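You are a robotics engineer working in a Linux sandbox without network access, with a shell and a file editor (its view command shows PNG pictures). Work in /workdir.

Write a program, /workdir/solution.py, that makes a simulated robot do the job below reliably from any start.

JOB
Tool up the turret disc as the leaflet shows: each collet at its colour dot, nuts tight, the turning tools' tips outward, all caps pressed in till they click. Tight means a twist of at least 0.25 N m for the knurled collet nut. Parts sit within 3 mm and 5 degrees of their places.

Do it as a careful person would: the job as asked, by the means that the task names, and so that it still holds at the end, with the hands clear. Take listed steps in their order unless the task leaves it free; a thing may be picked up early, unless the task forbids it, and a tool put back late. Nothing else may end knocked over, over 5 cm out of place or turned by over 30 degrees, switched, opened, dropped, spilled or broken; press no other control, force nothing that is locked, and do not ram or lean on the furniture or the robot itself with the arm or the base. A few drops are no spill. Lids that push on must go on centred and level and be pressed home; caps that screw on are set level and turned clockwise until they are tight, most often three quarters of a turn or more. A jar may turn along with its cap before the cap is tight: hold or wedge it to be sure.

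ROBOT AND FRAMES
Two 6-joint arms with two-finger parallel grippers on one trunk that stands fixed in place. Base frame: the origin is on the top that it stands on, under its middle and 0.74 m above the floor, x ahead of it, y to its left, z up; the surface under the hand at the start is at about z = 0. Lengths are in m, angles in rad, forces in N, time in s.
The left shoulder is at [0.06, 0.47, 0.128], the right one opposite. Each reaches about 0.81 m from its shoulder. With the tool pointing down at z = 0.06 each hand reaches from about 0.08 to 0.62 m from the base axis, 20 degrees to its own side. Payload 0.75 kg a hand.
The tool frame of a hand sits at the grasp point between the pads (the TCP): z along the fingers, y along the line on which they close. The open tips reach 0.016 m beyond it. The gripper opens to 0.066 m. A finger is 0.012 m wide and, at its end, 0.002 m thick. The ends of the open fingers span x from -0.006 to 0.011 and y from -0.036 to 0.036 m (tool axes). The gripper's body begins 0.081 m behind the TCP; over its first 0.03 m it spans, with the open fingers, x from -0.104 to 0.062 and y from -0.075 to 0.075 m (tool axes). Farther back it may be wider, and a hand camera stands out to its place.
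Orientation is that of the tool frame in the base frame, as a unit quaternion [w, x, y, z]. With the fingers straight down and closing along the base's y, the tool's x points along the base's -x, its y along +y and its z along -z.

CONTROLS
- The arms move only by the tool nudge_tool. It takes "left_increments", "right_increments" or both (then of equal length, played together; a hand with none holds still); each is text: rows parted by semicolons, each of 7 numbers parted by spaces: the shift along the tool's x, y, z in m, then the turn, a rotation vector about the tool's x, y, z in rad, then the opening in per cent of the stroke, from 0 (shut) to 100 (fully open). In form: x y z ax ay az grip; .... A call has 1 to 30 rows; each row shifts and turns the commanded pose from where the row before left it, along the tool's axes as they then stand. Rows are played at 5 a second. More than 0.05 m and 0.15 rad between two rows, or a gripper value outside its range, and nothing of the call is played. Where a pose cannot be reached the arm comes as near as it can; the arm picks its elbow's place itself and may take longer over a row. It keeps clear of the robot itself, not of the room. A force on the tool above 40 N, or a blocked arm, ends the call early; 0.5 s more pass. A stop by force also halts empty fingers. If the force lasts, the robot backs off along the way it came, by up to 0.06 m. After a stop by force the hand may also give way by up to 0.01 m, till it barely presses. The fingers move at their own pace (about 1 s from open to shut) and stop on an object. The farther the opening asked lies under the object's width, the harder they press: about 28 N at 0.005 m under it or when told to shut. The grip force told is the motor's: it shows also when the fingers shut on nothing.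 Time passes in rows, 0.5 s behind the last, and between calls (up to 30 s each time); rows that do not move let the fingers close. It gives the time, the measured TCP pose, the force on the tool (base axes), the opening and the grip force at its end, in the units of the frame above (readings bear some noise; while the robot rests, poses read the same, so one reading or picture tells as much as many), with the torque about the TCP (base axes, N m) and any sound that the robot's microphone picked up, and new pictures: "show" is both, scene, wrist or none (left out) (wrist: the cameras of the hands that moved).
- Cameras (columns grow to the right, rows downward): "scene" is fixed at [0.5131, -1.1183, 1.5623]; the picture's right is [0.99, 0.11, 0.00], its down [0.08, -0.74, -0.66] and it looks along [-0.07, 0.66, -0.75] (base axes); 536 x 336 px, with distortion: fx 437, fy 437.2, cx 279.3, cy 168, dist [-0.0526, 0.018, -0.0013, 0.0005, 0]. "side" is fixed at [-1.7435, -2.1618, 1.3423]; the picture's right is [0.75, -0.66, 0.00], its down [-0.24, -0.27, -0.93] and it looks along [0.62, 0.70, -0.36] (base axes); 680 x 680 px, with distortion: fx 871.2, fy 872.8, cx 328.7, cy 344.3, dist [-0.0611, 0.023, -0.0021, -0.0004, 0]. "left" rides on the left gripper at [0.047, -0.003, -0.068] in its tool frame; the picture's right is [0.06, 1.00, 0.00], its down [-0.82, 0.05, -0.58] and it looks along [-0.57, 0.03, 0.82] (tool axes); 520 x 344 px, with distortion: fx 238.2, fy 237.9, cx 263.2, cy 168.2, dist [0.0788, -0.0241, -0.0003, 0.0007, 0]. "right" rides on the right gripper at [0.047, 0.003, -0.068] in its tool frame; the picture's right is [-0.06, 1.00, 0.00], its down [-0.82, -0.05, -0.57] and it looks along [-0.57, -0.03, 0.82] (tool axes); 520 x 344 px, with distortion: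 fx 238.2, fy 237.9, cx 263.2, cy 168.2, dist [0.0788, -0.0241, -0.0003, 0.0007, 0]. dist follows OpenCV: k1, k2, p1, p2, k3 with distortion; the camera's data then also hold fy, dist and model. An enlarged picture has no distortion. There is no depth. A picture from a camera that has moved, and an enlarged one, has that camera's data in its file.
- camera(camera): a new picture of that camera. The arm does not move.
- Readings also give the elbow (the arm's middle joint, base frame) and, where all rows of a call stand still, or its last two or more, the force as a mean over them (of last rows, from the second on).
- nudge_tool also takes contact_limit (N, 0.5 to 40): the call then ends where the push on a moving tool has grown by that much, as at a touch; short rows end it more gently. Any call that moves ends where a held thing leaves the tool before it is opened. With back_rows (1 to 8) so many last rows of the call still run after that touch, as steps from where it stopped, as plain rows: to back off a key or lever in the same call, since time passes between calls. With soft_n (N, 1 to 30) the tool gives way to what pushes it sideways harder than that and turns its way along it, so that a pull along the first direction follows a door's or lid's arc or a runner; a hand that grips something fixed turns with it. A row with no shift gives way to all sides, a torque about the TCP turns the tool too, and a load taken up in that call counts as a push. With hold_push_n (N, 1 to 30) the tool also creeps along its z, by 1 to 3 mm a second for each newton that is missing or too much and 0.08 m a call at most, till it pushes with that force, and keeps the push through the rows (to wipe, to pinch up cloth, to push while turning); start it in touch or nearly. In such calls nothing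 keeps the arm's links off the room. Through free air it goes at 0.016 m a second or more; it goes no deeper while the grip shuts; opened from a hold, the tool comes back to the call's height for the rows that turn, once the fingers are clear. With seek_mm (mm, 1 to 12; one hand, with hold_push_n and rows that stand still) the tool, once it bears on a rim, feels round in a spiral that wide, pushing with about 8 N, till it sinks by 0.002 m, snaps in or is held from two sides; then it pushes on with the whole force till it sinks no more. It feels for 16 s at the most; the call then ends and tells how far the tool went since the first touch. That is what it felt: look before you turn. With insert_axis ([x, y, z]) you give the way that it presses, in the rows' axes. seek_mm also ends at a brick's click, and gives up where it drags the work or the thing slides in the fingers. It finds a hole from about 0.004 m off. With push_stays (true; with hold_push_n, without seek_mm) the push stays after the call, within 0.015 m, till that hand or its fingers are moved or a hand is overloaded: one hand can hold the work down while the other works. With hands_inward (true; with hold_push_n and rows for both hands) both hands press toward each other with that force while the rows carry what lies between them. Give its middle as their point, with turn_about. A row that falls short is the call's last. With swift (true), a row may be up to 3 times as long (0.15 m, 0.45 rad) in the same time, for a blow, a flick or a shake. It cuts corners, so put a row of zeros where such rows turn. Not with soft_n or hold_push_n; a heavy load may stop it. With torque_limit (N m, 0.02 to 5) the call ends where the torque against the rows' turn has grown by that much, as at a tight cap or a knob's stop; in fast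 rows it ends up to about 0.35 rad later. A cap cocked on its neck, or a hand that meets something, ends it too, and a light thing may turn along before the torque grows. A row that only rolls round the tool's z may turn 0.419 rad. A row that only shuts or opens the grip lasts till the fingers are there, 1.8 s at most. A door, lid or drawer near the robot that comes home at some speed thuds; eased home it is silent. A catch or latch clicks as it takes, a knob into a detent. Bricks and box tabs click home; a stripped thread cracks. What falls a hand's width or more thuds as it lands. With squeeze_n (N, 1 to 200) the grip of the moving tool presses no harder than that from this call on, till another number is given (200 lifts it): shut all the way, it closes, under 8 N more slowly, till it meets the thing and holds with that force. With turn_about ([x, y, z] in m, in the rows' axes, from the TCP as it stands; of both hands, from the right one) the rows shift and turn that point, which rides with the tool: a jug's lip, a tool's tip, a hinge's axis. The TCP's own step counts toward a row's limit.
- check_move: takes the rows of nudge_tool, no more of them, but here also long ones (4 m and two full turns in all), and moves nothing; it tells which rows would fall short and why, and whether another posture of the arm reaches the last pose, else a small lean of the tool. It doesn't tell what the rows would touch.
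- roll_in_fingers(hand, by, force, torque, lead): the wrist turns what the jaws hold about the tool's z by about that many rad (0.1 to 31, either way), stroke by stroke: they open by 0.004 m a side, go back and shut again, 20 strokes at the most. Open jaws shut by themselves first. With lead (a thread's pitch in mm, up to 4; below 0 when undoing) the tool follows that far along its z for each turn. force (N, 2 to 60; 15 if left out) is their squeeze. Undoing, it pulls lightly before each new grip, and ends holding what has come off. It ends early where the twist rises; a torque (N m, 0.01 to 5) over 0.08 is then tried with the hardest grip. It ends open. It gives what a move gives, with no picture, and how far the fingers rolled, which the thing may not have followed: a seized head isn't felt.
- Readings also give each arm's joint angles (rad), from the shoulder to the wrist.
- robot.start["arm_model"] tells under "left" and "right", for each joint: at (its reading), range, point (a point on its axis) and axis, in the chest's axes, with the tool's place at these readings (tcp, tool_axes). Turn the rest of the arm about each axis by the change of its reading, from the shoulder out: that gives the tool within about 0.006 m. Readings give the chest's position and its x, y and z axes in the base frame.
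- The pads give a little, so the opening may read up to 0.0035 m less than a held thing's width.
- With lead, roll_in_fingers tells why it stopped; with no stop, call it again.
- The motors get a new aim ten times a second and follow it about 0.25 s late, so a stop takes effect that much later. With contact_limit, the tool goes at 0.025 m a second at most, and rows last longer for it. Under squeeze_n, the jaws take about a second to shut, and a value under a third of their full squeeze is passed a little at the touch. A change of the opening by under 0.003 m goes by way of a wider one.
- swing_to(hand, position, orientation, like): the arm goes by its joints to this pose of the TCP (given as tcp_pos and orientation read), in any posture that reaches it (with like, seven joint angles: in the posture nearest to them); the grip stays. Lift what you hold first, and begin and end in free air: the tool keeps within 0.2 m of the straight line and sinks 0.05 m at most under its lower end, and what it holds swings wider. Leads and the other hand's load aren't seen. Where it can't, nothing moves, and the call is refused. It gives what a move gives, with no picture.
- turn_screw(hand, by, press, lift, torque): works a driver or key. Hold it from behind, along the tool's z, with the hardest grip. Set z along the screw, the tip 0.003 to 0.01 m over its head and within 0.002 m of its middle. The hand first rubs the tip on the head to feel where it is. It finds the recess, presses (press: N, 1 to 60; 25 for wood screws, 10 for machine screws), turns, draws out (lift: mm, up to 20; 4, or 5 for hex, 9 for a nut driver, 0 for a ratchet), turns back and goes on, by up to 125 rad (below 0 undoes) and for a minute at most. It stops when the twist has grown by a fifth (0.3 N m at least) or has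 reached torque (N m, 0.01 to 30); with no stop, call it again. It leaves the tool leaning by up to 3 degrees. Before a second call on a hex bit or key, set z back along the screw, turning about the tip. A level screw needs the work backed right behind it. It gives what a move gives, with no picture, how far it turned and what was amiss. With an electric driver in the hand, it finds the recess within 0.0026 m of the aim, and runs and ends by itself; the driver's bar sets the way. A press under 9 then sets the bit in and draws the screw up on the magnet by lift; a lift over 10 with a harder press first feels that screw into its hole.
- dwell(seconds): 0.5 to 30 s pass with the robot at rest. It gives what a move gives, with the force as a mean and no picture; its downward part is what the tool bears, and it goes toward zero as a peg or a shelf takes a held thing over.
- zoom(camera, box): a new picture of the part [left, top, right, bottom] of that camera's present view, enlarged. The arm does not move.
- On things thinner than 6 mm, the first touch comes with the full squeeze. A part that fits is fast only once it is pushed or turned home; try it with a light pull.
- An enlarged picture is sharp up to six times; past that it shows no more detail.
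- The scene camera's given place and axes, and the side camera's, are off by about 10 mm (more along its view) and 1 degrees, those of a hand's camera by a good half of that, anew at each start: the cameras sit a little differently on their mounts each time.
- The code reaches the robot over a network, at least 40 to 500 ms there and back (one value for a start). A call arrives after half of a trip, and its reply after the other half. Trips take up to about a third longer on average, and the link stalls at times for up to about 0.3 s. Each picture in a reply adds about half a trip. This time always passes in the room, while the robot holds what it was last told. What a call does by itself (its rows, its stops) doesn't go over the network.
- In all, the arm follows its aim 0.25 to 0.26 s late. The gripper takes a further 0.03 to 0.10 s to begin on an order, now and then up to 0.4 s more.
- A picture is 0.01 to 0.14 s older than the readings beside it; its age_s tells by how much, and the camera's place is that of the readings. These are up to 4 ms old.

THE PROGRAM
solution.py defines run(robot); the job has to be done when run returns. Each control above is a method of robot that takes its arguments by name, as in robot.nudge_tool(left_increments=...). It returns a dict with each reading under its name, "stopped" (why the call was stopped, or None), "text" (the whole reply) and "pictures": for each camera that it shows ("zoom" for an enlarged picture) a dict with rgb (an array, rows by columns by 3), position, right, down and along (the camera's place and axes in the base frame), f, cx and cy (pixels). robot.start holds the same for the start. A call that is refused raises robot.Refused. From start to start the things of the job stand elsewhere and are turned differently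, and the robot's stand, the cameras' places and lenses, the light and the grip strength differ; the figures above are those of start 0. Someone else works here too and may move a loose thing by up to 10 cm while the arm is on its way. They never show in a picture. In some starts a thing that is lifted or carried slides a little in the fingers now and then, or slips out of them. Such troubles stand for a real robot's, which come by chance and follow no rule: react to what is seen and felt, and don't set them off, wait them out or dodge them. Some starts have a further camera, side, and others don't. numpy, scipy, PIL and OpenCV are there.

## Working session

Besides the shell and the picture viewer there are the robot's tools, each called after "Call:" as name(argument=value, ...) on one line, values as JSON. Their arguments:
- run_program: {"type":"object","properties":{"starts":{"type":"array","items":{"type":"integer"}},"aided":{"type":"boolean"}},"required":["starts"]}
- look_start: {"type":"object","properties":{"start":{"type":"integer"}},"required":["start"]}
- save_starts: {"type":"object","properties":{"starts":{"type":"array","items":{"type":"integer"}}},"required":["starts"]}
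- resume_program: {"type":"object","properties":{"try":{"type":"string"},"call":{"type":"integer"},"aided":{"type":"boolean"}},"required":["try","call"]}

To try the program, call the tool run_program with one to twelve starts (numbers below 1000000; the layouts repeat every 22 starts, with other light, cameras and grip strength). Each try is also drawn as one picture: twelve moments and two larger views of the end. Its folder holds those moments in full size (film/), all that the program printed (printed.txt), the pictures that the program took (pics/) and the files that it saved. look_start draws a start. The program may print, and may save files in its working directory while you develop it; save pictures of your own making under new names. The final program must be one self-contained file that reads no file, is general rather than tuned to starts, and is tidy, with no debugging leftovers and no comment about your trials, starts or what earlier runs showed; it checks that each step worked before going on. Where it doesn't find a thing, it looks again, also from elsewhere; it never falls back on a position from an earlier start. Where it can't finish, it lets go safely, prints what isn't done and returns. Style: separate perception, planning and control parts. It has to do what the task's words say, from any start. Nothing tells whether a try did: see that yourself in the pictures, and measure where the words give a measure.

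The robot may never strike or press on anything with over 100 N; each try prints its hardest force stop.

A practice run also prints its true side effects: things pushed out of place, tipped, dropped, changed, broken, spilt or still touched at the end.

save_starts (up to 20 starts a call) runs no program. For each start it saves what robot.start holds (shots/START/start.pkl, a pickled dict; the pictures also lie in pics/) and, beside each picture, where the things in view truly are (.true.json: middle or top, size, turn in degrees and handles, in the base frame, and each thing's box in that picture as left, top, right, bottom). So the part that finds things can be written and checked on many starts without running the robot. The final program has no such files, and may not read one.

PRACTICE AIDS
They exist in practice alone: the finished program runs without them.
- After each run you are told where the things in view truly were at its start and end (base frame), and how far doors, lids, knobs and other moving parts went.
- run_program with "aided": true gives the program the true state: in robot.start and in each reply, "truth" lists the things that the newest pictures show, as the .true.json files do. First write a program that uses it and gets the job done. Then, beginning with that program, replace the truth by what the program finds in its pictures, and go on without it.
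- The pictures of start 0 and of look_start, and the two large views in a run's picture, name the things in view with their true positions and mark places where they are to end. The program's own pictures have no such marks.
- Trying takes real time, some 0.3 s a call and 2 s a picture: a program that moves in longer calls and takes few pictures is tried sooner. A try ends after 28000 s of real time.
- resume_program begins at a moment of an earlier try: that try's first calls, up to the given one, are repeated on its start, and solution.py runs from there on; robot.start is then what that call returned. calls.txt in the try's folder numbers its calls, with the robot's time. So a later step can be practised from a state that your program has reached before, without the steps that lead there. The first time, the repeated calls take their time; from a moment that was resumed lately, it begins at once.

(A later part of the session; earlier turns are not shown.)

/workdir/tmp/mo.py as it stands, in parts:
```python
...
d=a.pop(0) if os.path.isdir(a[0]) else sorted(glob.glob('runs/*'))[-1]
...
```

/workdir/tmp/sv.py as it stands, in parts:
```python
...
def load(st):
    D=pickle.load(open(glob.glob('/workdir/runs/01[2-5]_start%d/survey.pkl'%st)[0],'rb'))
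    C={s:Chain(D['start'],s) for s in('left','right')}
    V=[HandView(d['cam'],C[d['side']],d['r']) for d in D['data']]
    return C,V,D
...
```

```bash
cd /workdir; cat tmp/e4.py; cat tmp/lg.py tmp/mo.py
```

```text
def mm(v): return np.round(np.asarray(v)/MM,1)
def tw(T): v=untwist(T); return np.r_[v[:3]/MM,v[3:]/DEG].round(1)
def pick(crew,arm,th,tool,opening,width,rise):
    arm.opening=opening
    crew.go(arm,tool@shift(z=-BACK_OFF))
    v=arm.zoom(apply(th.frame,th.shape.corners),4)
    f=fit_pose(th.shape,th.frame,[v],np.array([4,3,2,1,.7])*MM,[3*MM,3*MM,.3*MM,.3*DEG,.3*DEG,4*DEG],others=crew.world.bodies(th))
    note(v,[(th.shape,f.frame)],'pre')
    print('  pre %.2f'%f.support,mm(f.frame[:3,3]-th.frame[:3,3]))
    tool=f.frame@inverse(th.frame)@tool; th.frame=f.frame
    arm.move([tool@shift(z=-.025)],straight=True,speed=.1); e0=mm((tool@shift(z=-.025)-arm.tool)[:3,3])
    n=CALLS[0]; e1=arm.settle(tool@shift(z=-.025),across=1.2*MM,along=3*MM,tries=3)
    r=arm.move([tool],straight=True,speed=.04,contact_limit=18); e2=mm((tool-arm.tool)[:3,3])
    e3=arm.settle(tool,across=1.5*MM,along=1*MM,tries=3); print('  app',e0,mm(e1),e2,mm(e3),CALLS[0]-n,r['stopped'])
    before=arm.tool
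    r=arm.set_opening(0); print('  gap %.1f of %.1f'%(arm.gap,width),crew.link.reply[arm.side+'_finger_force'],tw(inverse(before)@arm.tool),said(r))
    arm.held=th; arm.grip=inverse(arm.tool)@th.frame
    r=arm.move([shift(z=rise)@arm.tool],straight=True,speed=.08); print('  lifted gap %.1f'%arm.gap,arm.force,said(r))
    inhand(crew,arm,2)
def inhand(crew,arm,k=1):
    th=arm.held; v=arm.zoom(apply(arm.tool@arm.grip,th.shape.corners),4); tool=arm.tool
    f=fit_pose(th.shape,tool@arm.grip,[v],np.array([4,3,2,1,.7,.5])*MM,np.array([1.5*MM,1.5*MM,1*MM,.7*DEG,2*DEG,1*DEG])*k,axes=tool[:3,:3])
    note(v,[(th.shape,f.frame)],'held'); g=inverse(tool)@f.frame
    print('  inhand %.2f seen %d'%(f.support,f.seen),'mid',mm(apply(g,th.shape.middle)-apply(arm.grip,th.shape.middle)),'rot',rotvec(g[:3,:3]@arm.grip[:3,:3].T)/DEG,'axis y %.1f'%(apply(g,th.shape.middle)[1]/MM)); arm.grip=g; th.frame=f.frame
def anchor(crew,arm,disc):
    v=arm.view(); others=[(t.shape,t.frame) for t in crew.world.things if t is not disc]
    f=fit_pose(disc.shape,disc.frame,[v],np.array([4,3,2,1.5,1])*MM,[2*MM,2*MM,1.5*MM,.3*DEG,.3*DEG,.3*DEG],others=others)
    note(v,[(disc.shape,f.frame),(arm.held.shape,arm.held.frame)],'disc')
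    return f.frame@inverse(disc.frame),f
def insert(crew,arm,disc,target,entry,push):
    th=arm.held; hover=shift(z=entry+.006)
    crew.go(arm,shift(z=.02)@hover@target@inverse(arm.grip))
    arm.move([hover@target@inverse(arm.grip)],straight=True,speed=.06)
    inhand(crew,arm); off,f=anchor(crew,arm,disc); t2=off@target
    print('  anchor %.2f seen %d'%(f.support,f.seen),mm((t2-target)[:3,3]),rotvec(off[:3,:3])/DEG)
    def rel(): return tw(inverse(t2)@arm.tool@arm.grip)
    print('  hover',rel()); n=CALLS[0]
    arm.settle(hover@t2@inverse(arm.grip),point=arm.grip[:3,3],across=.7*MM,along=2.5*MM,tries=4); print('  settled',rel(),CALLS[0]-n,arm.force)
    checkpoint(crew,'hover '+th.kind.name)
    t=crew.link.reply['t']; r=arm.rest(5,hold_push_n=push,seek_mm=4,insert_axis=list(map(float,-arm.tool[2,:3])))
    print('  seek',rel(),arm.force,'gap %.1f %.1fs'%(arm.gap,r['t']-t),said(r))
    r=arm.rest(2); print('  after',rel(),arm.force,said(r))
    inhand(crew,arm); print('  seen',rel())
    arm.lead[:]=0; th.frame=target; th.fitted=True; arm.held=None
def run(robot):
    print(os.path.exists('/workdir/tmp'))
    crew,resumed=make_crew(robot); sc=Scout(crew); W=crew.world; arm=crew.arms[0]
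    try:
        if not resumed: print('missing',[k.name for k in sc.survey()],crew.link.reply['t'])
        disc=W.all_of(DISC)[0]
        jobs=[(ORANGE_CAP,shift(z=-.0019),.0104)]+[(BLUE_CAP,station(n,height=-13.5),.0135) for n in(3,6,8)]+[(COLLET_HOLDER,station(n,height=-32),.032) for n in(2,4,7)]+[(TURNING_HOLDER,station(n,height=-32),.032) for n in(1,5)]
        for kind,T,entry in jobs[sum(t.fitted for t in W.things):]:
            checkpoint(crew,kind.name)
            th=[t for t in W.all_of(kind) if not t.fitted][0]; g=grasps_of(kind); ob=crew.obstacles(th)
            a=Options(arm.chain,ob,g,kind.twins(th.frame),.04); b=Options(arm.chain,ob,g,kind.twins(disc.frame@T),entry+.02)
            cost,i=best_grasp(g,[a,b]); A,B=a.best(i),b.best(i); th.frame=A[1]
            print(kind.name,'call',CALLS[0],'cost %.1f pitch %d'%(cost,angle_between(g.frames[i][:3,2],-UP)/DEG))
            pick(crew,arm,th,A[1]@g.frames[i],A[2],g.widths[i],.04)
            insert(crew,arm,disc,B[1],entry,25 if 'cap' in kind.name else 12)
            before=arm.tool; r=arm.set_opening(B[2]); print('  opened',tw(inverse(before)@arm.tool),said(r))
            arm.move([arm.tool@shift(z=-BACK_OFF)],straight=True,speed=.1)
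            v=arm.zoom(apply(th.frame,th.shape.corners),4); note(v,[(th.shape,th.frame),(disc.shape,disc.frame)],'done')
        checkpoint(crew,'end'); crew.park(arm)
    except Exception: traceback.print_exc()
    savelog()
# usage: lg.py run first last [side]
import pickle,numpy as np,sys
D=pickle.load(open('/workdir/runs/%s/log.pkl'%sys.argv[1],'rb')); s=sys.argv[4] if len(sys.argv)>4 else 'left'
for n,c,a,r,p in D['log']:
    if not int(sys.argv[2])<=n<=int(sys.argv[3]): continue
    if 't' not in r: print(n,c); continue
    o={k:v for k,v in a.items() if 'incr' not in k and k not in('show','insert_axis')}
    print(n,c[:5],[k[0]+str(v.count(';')+1) for k,v in a.items() if 'incr' in k],o,r['t'],r[s+'_tcp_pos'],r[s+'_wrist_force'],r[s+'_wrist_torque'],r[s+'_finger_gap'],r[s+'_finger_force'],' / '.join(l for l in r['text'].split('\n') if not l.startswith(('left_','right_','chest','t:','left joints','right joints'))))
import cv2,numpy as np,glob,sys,os
# usage: mo.py [rundir] ncols names...
a=sys.argv[1:]
d=a.pop(0) if os.path.isdir(a[0]) else sorted(glob.glob('runs/*'))[-1]
nc=int(a.pop(0)); I=[]
W=int(os.environ.get('W',520)); H=int(W*2/3)
for n in a:
    for f in (sorted(glob.glob(d+'/'+n+'.png')) or sorted(glob.glob(d+'/pics/'+n+'.png'))):
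        im=cv2.imread(f); s=min(W/im.shape[1],H/im.shape[0]); im=cv2.resize(im,None,fx=s,fy=s,interpolation=cv2.INTER_AREA if s<1 else cv2.INTER_CUBIC)
        c=np.zeros((H,W,3),np.uint8); c[:im.shape[0],:im.shape[1]]=im[:H,:W]
        cv2.putText(c,os.path.basename(f)[:-4],(3,14),0,0.5,(0,255,255),1); I.append(c)
while len(I)%nc: I.append(np.zeros((H,W,3),np.uint8))
cv2.imwrite('tmp/v.png',np.vstack([np.hstack(I[i:i+nc]) for i in range(0,len(I),nc)]))
```

View /workdir/start0/pics/000_scene.png

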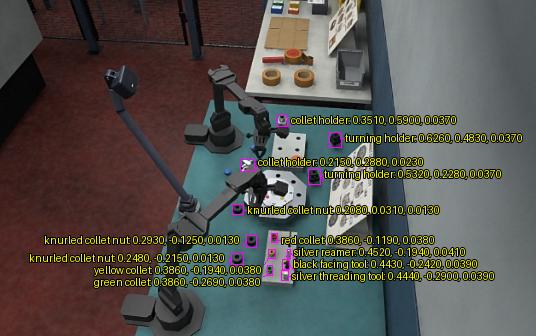

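```bash
cd /workdir; ls runs/017_start0 | head -80; ls runs/017_start0/film; cat runs/017_start0/printed.txt | tail -60
```

```text
calls.txt
film
film.png
log.pkl
n0102_pre.png
n0112_held.png
n0115_held.png
n0116_disc.png
n0122_held.png
n0125_done.png
n0127_pre.png
n0137_held.png
n0140_held.png
n0141_disc.png
n0148_held.png
n0151_done.png
n0153_pre.png
n0161_held.png
n0164_held.png
n0165_disc.png
n0169_held.png
n0172_done.png
n0175_pre.png
n0180_held.png
n0183_held.png
n0184_disc.png
n0191_held.png
n0194_done.png
n0196_pre.png
n0202_held.png
pics
printed.txt
solution.py
00_0s.png
01_18s.png
02_40s.png
03_70s.png
04_95s.png
05_115s.png
06_143s.png
07_187s.png
08_223s.png
09_298s.png
10_363s.png
11_412s.png
  lifted gap 30.4 [-1.1 -0.3 -5.7] 
  inhand 0.71 seen 85 mid [-0.7  0.3 -0.8] rot [ 0.3 -0.2 -0.1] axis y -0.3
  inhand 0.60 seen 87 mid [ 0.6 -1.   1.4] rot [-0.2  0.5  0.1] axis y -1.3
  anchor 0.72 seen 135 [ 1.4 -1.   0.8] [ 0.1  0.  -0.1]
  hover [ 0.4 -1.2 20.   0.2  0.1  0.6]
  settled [-0.9 -0.5 16.8 -0.2  0.6  0.1] 4 [-8.3 13.9 -3.4]
  seek [ 0.3 -0.5  0.4  0.1 -1.4  0.6] [ 3.  -4.4  2.8] gap 30.4 9.8s the left tool went since the first touch: [-0.0008, 0.0013, -0.0111] / heard: snap / stopped in row 5 (left hand): it sank and bears again, or is held from two sides; the commanded pose is now the measured one
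  after [ 0.3 -0.5  0.4  0.1 -1.4  0.6] [ 2.8 -3.8  2.6] 
  inhand 0.73 seen 87 mid [-0.9  0.9 -1.6] rot [ 0.1  1.4 -0. ] axis y -0.4
  seen [ 0.6  0.4  2.2  0.1 -0.1  0.6]
  opened [-0.  -0.3 -0.   0.2 -0.1 -0. ] 
blue cap call 151 cost 2.5 pitch 0
  pre 0.84 [ 1.1 -1.4  0.2]
  app [-0.2  1.8 -4.2] [0.2 0.4 1. ] [-1.3  1.8 -0.9] [-0.4  0.1 -0.6] 4 None
  gap 30.4 of 32.0 28.0 [-0.1 -0.1 -0.2  0.1  0.1  0.1] 
  lifted gap 30.4 [ 0.2  1.5 -6.2] 
  inhand 0.82 seen 90 mid [-0.2 -0.2 -0.3] rot [ 0.2  0.3 -0. ] axis y -0.3
  inhand 0.77 seen 90 mid [0.3 0.9 0.6] rot [ 0.   0.1 -0. ] axis y 0.6
  anchor 0.75 seen 106 [1.6 0.8 1. ] [0.1 0.  0.2]
  hover [-2.4 -1.2 20.8 -0.4  0.3 -0. ]
  settled [ 0.2  0.3 19.  -0.3  0.4  0.1] 1 [-0.1 -0.9  1.8]
  seek [ 1.1 -0.1  2.  -1.2 -0.4 -0.2] [ 4.4 -1.9  2.4] gap 30.4 3.4s the left tool went since the first touch: [-0.0004, 0.0007, -0.0098] / heard: snap / stopped in row 5 (left hand): it sank and bears again, or is held from two sides; the commanded pose is now the measured one
  after [ 1.1 -0.1  2.  -1.2 -0.4 -0.2] [ 3.7 -2.4  1.9] 
  inhand 0.77 seen 90 mid [ 0.5 -0.  -0.4] rot [-0.4  0.3  0. ] axis y 0.6
  seen [ 0.5 -0.   2.3 -0.8 -0.  -0.2]
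  opened [-0.3 -0.2  0.1  0.  -0.1 -0. ] 
blue cap call 172 cost 4.5 pitch 19
  pre 0.66 [ 1.6 -1.6  0.6]
  app [-0.4  1.  -0.7] [-0.4  1.  -0.7] [ 0.3 -0.5  0.1] [ 0.3 -0.5  0.1] 1 None
  gap 30.4 of 32.0 27.9 [-0.4 -0.3  0.5  0.1 -0.  -0.2] 
  lifted gap 30.4 [-0.3 -0.5 -6.5] 
  inhand 0.87 seen 69 mid [-0.7 -0.8 -0.2] rot [-0.1 -0.3 -0.1] axis y -0.0
  inhand 0.86 seen 69 mid [-0.  -0.3 -0.1] rot [-0.1  0.2 -0.1] axis y -0.3
  anchor 0.66 seen 174 [ 1.4 -1.3 -0.2] [-0.2 -0.1  0.1]
  hover [ 0.3  0.4 22.2  0.4  0.1  0.1]
  settled [-0.5 -0.1 17.9 -0.2  0.4  0. ] 4 [-2.1  1.  -3.3]
  seek [ 0.6  0.3  1.2  0.8 -2.1  0.4] [ 1.9 -4.6  1.7] gap 30.4 14.0s the left tool went since the first touch: [-0.0031, 0.0041, -0.0127] / heard: snap / stopped in row 5 (left hand): it sank and bears again, or is held from two sides; the commanded pose is now the measured one
  after [ 0.6  0.3  1.2  0.8 -2.1  0.4] [ 2.5 -3.6  2. ] 
  inhand 0.81 seen 69 mid [ 0.3  0.1 -1.1] rot [0.1 1.  0.1] axis y -0.2
  seen [ 0.4  0.4  2.2  0.7 -1.2  0.4]
  opened [-0.   0.4 -0.5 -0.5  0.1 -0.2] 
collet holder call 194 cost 0.2 pitch 0
  pre 0.42 [ 0.9 -1.4 -0. ]
  app [ 2.1  1.3 -1.4] [-0.5 -0.5  0.1] [-0.9 -1.1  0.3] [-0.9 -1.1  0.3] 2 None
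  gap 45.7 of 46.0 28.0 [ 0.2 -0.3  1.5  0.2  0.3  0.2] 
  lifted gap 45.7 [  0.9  -0.3 -10.8] 
  inhand 0.33 seen 179 mid [-0.4  0.4 -0.4] rot [-0.5  0.1 -0.5] axis y -0.4
Traceback (most recent call last):
  File "solution.py", line 1854, in run
    insert(crew,arm,disc,B[1],entry,25 if 'cap' in kind.name else 12)
    ~~~~~~^^^^^^^^^^^^^^^^^^^^^^^^^^^^^^^^^^^^^^^^^^^^^^^^^^^^^^^^^^^
  File "solution.py", line 1827, in insert
    crew.go(arm,shift(z=.02)@hover@target@inverse(arm.grip))
    ~~~~~~~^^^^^^^^^^^^^^^^^^^^^^^^^^^^^^^^^^^^^^^^^^^^^^^^^
  File "solution.py", line 1640, in go
    self.travel(arm, goal)
    ~~~~~~~~~~~^^^^^^^^^^^
  File "solution.py", line 1629, in travel
    raise Trouble(f"the {arm.side} arm was stopped on its way: {reply['stopped']}")
<run_path>.Trouble: the left arm was stopped on its way: stopped in row 8 (left hand): the held thing left the tool; the commanded pose is now the measured one
```

```bash
cd /workdir; W=640 python tmp/mo.py runs/017_start0 2 n0196_pre n0202_held n0184_disc n0194_done; python tmp/lg.py 017_start0 195 205; python - <<'P'
import json,glob
for f in sorted(glob.glob('shots/0/*.true.json')+glob.glob('shots/0/pics/*.true.json'))[:1]:
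    print(f); d=json.load(open(f)); 
    for t in (d if isinstance(d,list) else d.get('things',d)): print(t)
P
```

```text
195 nudge ['l5'] {} 402.5 [0.2315, 0.211, 0.1211] [4.6, -7.4, 1.5] [0.17, 0.04, 0.01] 0.0623 0.0 
196 zoom
197 nudge ['l3'] {} 404.1 [0.2293, 0.2117, 0.0773] [1.0, -1.6, 3.9] [0.2, 0.05, -0.04] 0.0623 0.0 
198 nudge ['l1'] {} 405.1 [0.2317, 0.2135, 0.0758] [1.5, -1.9, 3.1] [0.24, 0.04, -0.01] 0.0623 0.0 
199 nudge ['l4'] {'contact_limit': 18} 406.9 [0.2317, 0.2141, 0.0507] [1.7, -1.4, 3.2] [0.17, 0.17, 0.02] 0.0623 0.0 
200 nudge ['l1'] {} 408.2 [0.2313, 0.2142, 0.0492] [-0.5, -0.3, 3.7] [0.05, -0.1, -0.02] 0.0457 28.0 
201 nudge ['l3'] {} 409.5 [0.2291, 0.219, 0.082] [0.9, -0.3, -10.8] [-0.22, -0.1, -0.01] 0.0457 27.9 
202 zoom
203 nudge ['l17'] {} 412.1 [0.2431, 0.1913, 0.1561] [4.2, -6.5, 2.3] [0.16, 0.12, 0.0] 0.0 19.9 stopped in row 8 (left hand): the held thing left the tool; the commanded pose is now the measured one
shots/0/pics/000_left.true.json
{'name': 'collet holder', 'centre': [0.351, 0.59, 0.037], 'size': [0.046, 0.046, 0.074], 'yaw': -6.0, 'tilt': 0, 'foot_top_z': [0.0, 0.074]}
{'name': 'red collet', 'centre': [0.386, -0.119, 0.038], 'size': [0.025, 0.025, 0.035], 'yaw': -90.0, 'tilt': 0, 'foot_top_z': [0.02, 0.055], 'box': [-4, 97, 39, 124]}
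{'name': 'gold spot drill', 'centre': [0.452, -0.098, 0.037], 'size': [0.008, 0.008, 0.066], 'yaw': -90.0, 'tilt': 0, 'foot_top_z': [0.004, 0.07]}
{'name': 'collet holder', 'centre': [0.215, 0.288, 0.023], 'size': [0.046, 0.046, 0.074], 'yaw': 144.0, 'tilt': 90, 'foot_top_z': [0.0, 0.046], 'box': [368, -13, 432, 7]}
{'name': 'yellow collet', 'centre': [0.386, -0.194, 0.038], 'size': [0.025, 0.025, 0.035], 'yaw': -90.0, 'tilt': 0, 'foot_top_z': [0.02, 0.055]}
{'name': 'black twist drill', 'centre': [0.452, -0.146, 0.042], 'size': [0.01, 0.01, 0.076], 'yaw': -90.0, 'tilt': 0, 'foot_top_z': [0.004, 0.08], 'box': [14, 147, 33, 155]}
{'name': 'collet holder', 'centre': [0.226, 0.214, 0.037], 'size': [0.046, 0.046, 0.074], 'yaw': -161.0, 'tilt': 0, 'foot_top_z': [0.0, 0.074], 'box': [294, -11, 350, 11]}
{'name': 'green collet', 'centre': [0.386, -0.269, 0.038], 'size': [0.025, 0.025, 0.035], 'yaw': -90.0, 'tilt': 0, 'foot_top_z': [0.02, 0.055]}
{'name': 'silver reamer', 'centre': [0.452, -0.194, 0.041], 'size': [0.012, 0.012, 0.074], 'yaw': -90.0, 'tilt': 0, 'foot_top_z': [0.004, 0.078], 'box': [-9, 144, -1, 152]}
{'name': 'turning holder', 'centre': [0.626, 0.483, 0.037], 'size': [0.046, 0.046, 0.074], 'yaw': 120.0, 'tilt': 0, 'foot_top_z': [0.0, 0.074]}
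{'name': 'black facing tool', 'centre': [0.443, -0.242, 0.039], 'size': [0.012, 0.029, 0.07], 'yaw': -90.0, 'tilt': 0, 'foot_top_z': [0.004, 0.074]}
{'name': 'turning holder', 'centre': [0.532, 0.228, 0.037], 'size': [0.046, 0.046, 0.074], 'yaw': -162.0, 'tilt': 0, 'foot_top_z': [0.0, 0.074], 'box': [271, 196, 304, 241]}
{'name': 'silver threading tool', 'centre': [0.444, -0.29, 0.039], 'size': [0.012, 0.028, 0.07], 'yaw': -90.0, 'tilt': 0, 'foot_top_z': [0.004, 0.074]}
{'name': 'knurled collet nut', 'centre': [0.208, 0.031, 0.013], 'size': [0.042, 0.042, 0.026], 'yaw': -90.0, 'tilt': 0, 'foot_top_z': [0.0, 0.026]}
{'name': 'knurled collet nut', 'centre': [0.293, -0.125, 0.013], 'size': [0.042, 0.042, 0.026], 'yaw': 59.0, 'tilt': 0, 'foot_top_z': [0.0, 0.026], 'box': [-11, -5, 26, 41]}
{'name': 'knurled collet nut', 'centre': [0.248, -0.215, 0.013], 'size': [0.042, 0.042, 0.026], 'yaw': 95.0, 'tilt': 0, 'foot_top_z': [0.0, 0.026]}
```

View /workdir/tmp/v.png

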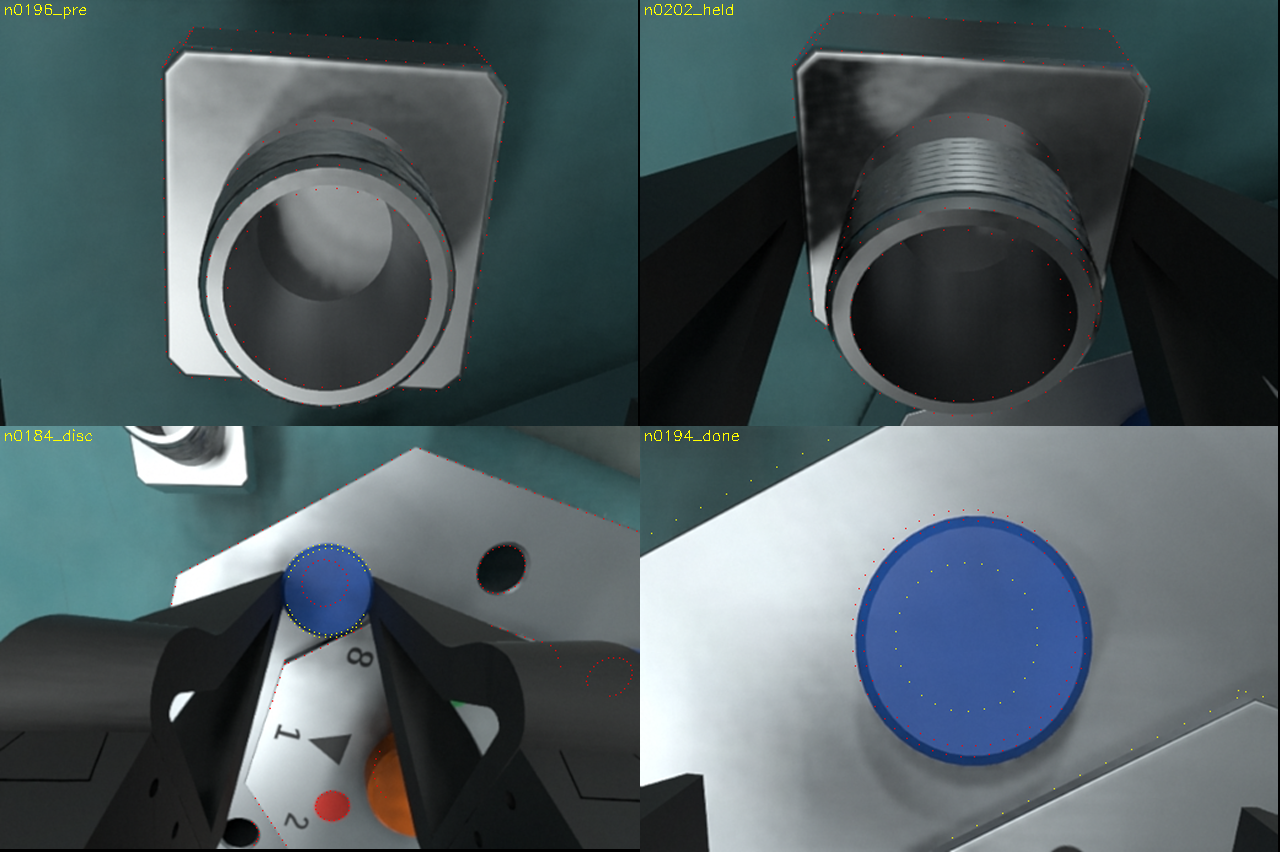

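```bash
cd /workdir; cat tmp/t14.py; cat tmp/dev.py | head -40; sed -n 1,40p tmp/sv.py
```

```text
exec(open('/workdir/tmp/sv.py').read())
for st in map(int,sys.argv[1:]):
    C,V,D=load(st); E=pickle.load(open('tmp/world%d.pkl'%st,'rb')); W=World(C.values())
    for n,f in E['things'][3:]: W.add(KINDS[n],f)
    disc=W.all_of(DISC)[0].frame
    jobs=[(ORANGE_CAP,shift(z=-.0019),.0104)]+[(BLUE_CAP,station(n,height=-13.5),.0135) for n in(3,6,8)]+[(COLLET_HOLDER,station(n,height=-32),.032) for n in(2,4,7)]+[(TURNING_HOLDER,station(n,height=-32),.032) for n in(1,5)]
    print(st,disc[:2,3])
    for kind,T,entry in jobs:
        c=[t for t in W.all_of(kind) if not t.fitted]
        if not c: continue
        th=c[0]; t0=time.time(); g=grasps_of(kind); ob=Obstacles(W.bodies(th))
        a=Options(C['left'],ob,g,kind.twins(th.frame),.04); b=Options(C['left'],ob,g,kind.twins(disc@T),entry+.02)
        cost,i=best_grasp(g,[a,b])
        if i is None: print('  ',kind.name,'NONE',np.isfinite(a.bound).sum(),np.isfinite(b.bound).sum(),th.middle,'%.1fs'%(time.time()-t0))
        else:
            G=g.frames[i]; A=a.best(i); B=b.best(i)
            print('  ',kind.name,len(g.costs),'cost %.1f = %.1f+%.1f+%.1f'%(cost,g.costs[i],A[0],B[0]),'pitch %d tipz %.0f'%(angle_between(G[:3,2],-UP)/DEG,apply(G,(PAD_X,0,TIP_Z))[2]*1000),'open',A[2],B[2],'tilt %d'%(angle_between(th.frame[:3,2],UP)/DEG),'%.1fs'%(time.time()-t0))
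        th.frame=disc@T; th.fitted=True
import glob,os,sys,pickle,json,time
_src=''.join(open(f).read()+'\n\n' for f in sorted(glob.glob('/workdir/src/*.py')) if os.path.basename(f)<os.environ.get('UPTO','z'))
open('/workdir/tmp/_all.py','w').write(_src)
exec(compile(_src,'/workdir/tmp/_all.py','exec'))
np.set_printoptions(precision=3,suppress=True,linewidth=170)
def draw(view,items,scale=2,box=None):
    im=cv2.resize(view.rgb[:,:,::-1],None,fx=scale,fy=scale,interpolation=cv2.INTER_CUBIC)
    cols=[(0,0,255),(0,255,255),(255,0,255),(0,255,0)]
    for k,(shape,T) in enumerate(items):
        _,px,_,_=outline_in(view,shape,T)
        for u,v in (px+0.5)*scale-0.5: cv2.circle(im,(int(round(u)),int(round(v))),0 if scale<2 else 1,cols[k%4],-1)
    return im
def grid(ims,nc,path='/workdir/tmp/v.png'):
    h=max(i.shape[0] for i in ims); w=max(i.shape[1] for i in ims)
    ims=[np.pad(i,((0,h-i.shape[0]),(0,w-i.shape[1]),(0,0))) for i in ims]
    while len(ims)%nc: ims.append(np.zeros_like(ims[0]))
    cv2.imwrite(path,np.vstack([np.hstack(ims[i:i+nc]) for i in range(0,len(ims),nc)]))
def loadpic(path):
    path=path.replace('.png','').replace('.json','')
    c=json.load(open(path+'.json')); c['rgb']=cv2.imread(path+'.png')[:,:,::-1].copy(); return c
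from scipy.spatial import cKDTree
def refine_params(fn,par,obs,reaches,free=None,prior=None,names=None,others=None):
    """obs: list of dict(v,T); joint GN over shape parameters, each view's pose free"""
    par=np.array(par,float); free=list(range(len(par))) if free is None else free
    for reach in reaches:
        S=fn(par); Sd=[fn(par+1e-3*np.eye(len(par))[i]) for i in free]
        A=np.eye(len(free))*0.5; b=np.zeros(len(free)); keep=[]; res=[]
        for o in obs:
            v,T=o['v'],o['T']; P,N,F,w,w0=match_edges(v,S,T,reach*o.get('k',1),o.get('others',()))
            if len(P)<10: continue
            f=lambda T,P:((v.project(apply(T,P))-F)*N).sum(1)
            r=f(T,P); J=np.column_stack([(f(T@twist(e*1e-5),P)-r)/1e-5 for e in np.eye(6)])
            eye=inverse(T)[:3,3]; K=[]
            for s in Sd:
                Q=s.seen_from(eye)[0]; d,i=cKDTree(Q).query(P); K.append(np.where(d<1e-5,(f(T,Q[i])-r)/1e-3,0))
            K=np.column_stack(K); ww=w/(1+(r/(0.3*reach*o.get('k',1)))**2)**2
            H=J.T@(J*ww[:,None])+np.diag(o.get('damp',[1e3]*3+[1e1]*3)); Hi=np.linalg.inv(H); C=J.T@(K*ww[:,None]); g=J.T@(ww*r)
            A+=K.T@(K*ww[:,None])-C.T@Hi@C; b+=K.T@(ww*r)-C.T@Hi@g; keep.append((o,Hi,C,g)); res.append(np.sqrt((ww*r*r).sum()/ww.sum()))
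        dp=-np.linalg.solve(A,b); par[free]+=dp
        for o,Hi,C,g in keep: o['T']=o['T']@twist(-Hi@(g+C@dp))
exec(open('/workdir/tmp/dev.py').read())
def load(st):
    D=pickle.load(open(glob.glob('/workdir/runs/01[2-5]_start%d/survey.pkl'%st)[0],'rb'))
    C={s:Chain(D['start'],s) for s in('left','right')}
    V=[HandView(d['cam'],C[d['side']],d['r']) for d in D['data']]
    return C,V,D
def calibrate(C,V,D):
    W=World(C.values()); cal=Calibration(list(C.values()))
    for s,c in C.items():
        VV=[v for v in V if v.chain is c]
        c.camera_gains=TABLE_COLOUR/np.median(np.vstack([v.table_colour() for v in VV]),axis=0).astype(np.float32)
        d=[d for d in D['data'] if d['side']==s][0]
        v=HandView(dict(d['cam'],rgb=np.median([x.rgb for x in VV],0)),c,d['r']); v.blocked[:]=False
        f=fit_pose(finger_shape(round(v.gap/MM,1)),v.frame@inverse(c.true_mount()),[v],np.array([8,6,4,3,2,1,.6,.6])*MM,[6*MM]*3+[.5*DEG]*3)
        if f.support<0.6: print('fingers',f.support)
        cal.add(v,None,f); c.calibrated=True
    cal.solve(); disc=None; used=set()
    for v in V: v.relocate()
    for i,v in enumerate(V):
        f=find_disc_in(v)
        if f: disc=disc or W.add(DISC,f.frame); cal.add(v,disc,f); used.add(i)
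    cal.solve()
    for v in V: v.relocate()
    for i,v in enumerate(V):
        if i in used: continue
        f=fit_pose(DISC.shape,disc.frame,[v],[0.012,0.008,0.006,0.004,0.002],[0.01]*3+[0.03]*3)
        if f.support>0.42 and f.seen>100: cal.add(v,disc,f); used.add(i)
    cal.solve()
    for v in V: v.relocate()
    return W,cal
def truth(st):
    T={}
    for f in glob.glob('/workdir/shots/%d/pics/*.true.json'%(st%22)):
        d=json.load(open(f))
        for t in (d if isinstance(d,list) else d['things']): T[(t['name'],tuple(t['centre']))]=t
    return list(T.values())
KINDS={k.name:k for k in [DISC,PLATE,RACK,LEAFLET,MAST,ARM_BASE,*LOOSE_PARTS,*RACK_SLOTS]}
def mkview(d,C):
    c=C[d['side']]; F=d['read']
    pic=dict(rgb=d['rgb'],f=d['focal'][0],fy=d['focal'][1],cx=d['centre'][0],cy=d['centre'][1],dist=d['dist'],position=F[:3,3],right=F[:3,0],down=F[:3,1],along=F[:3,2])
```

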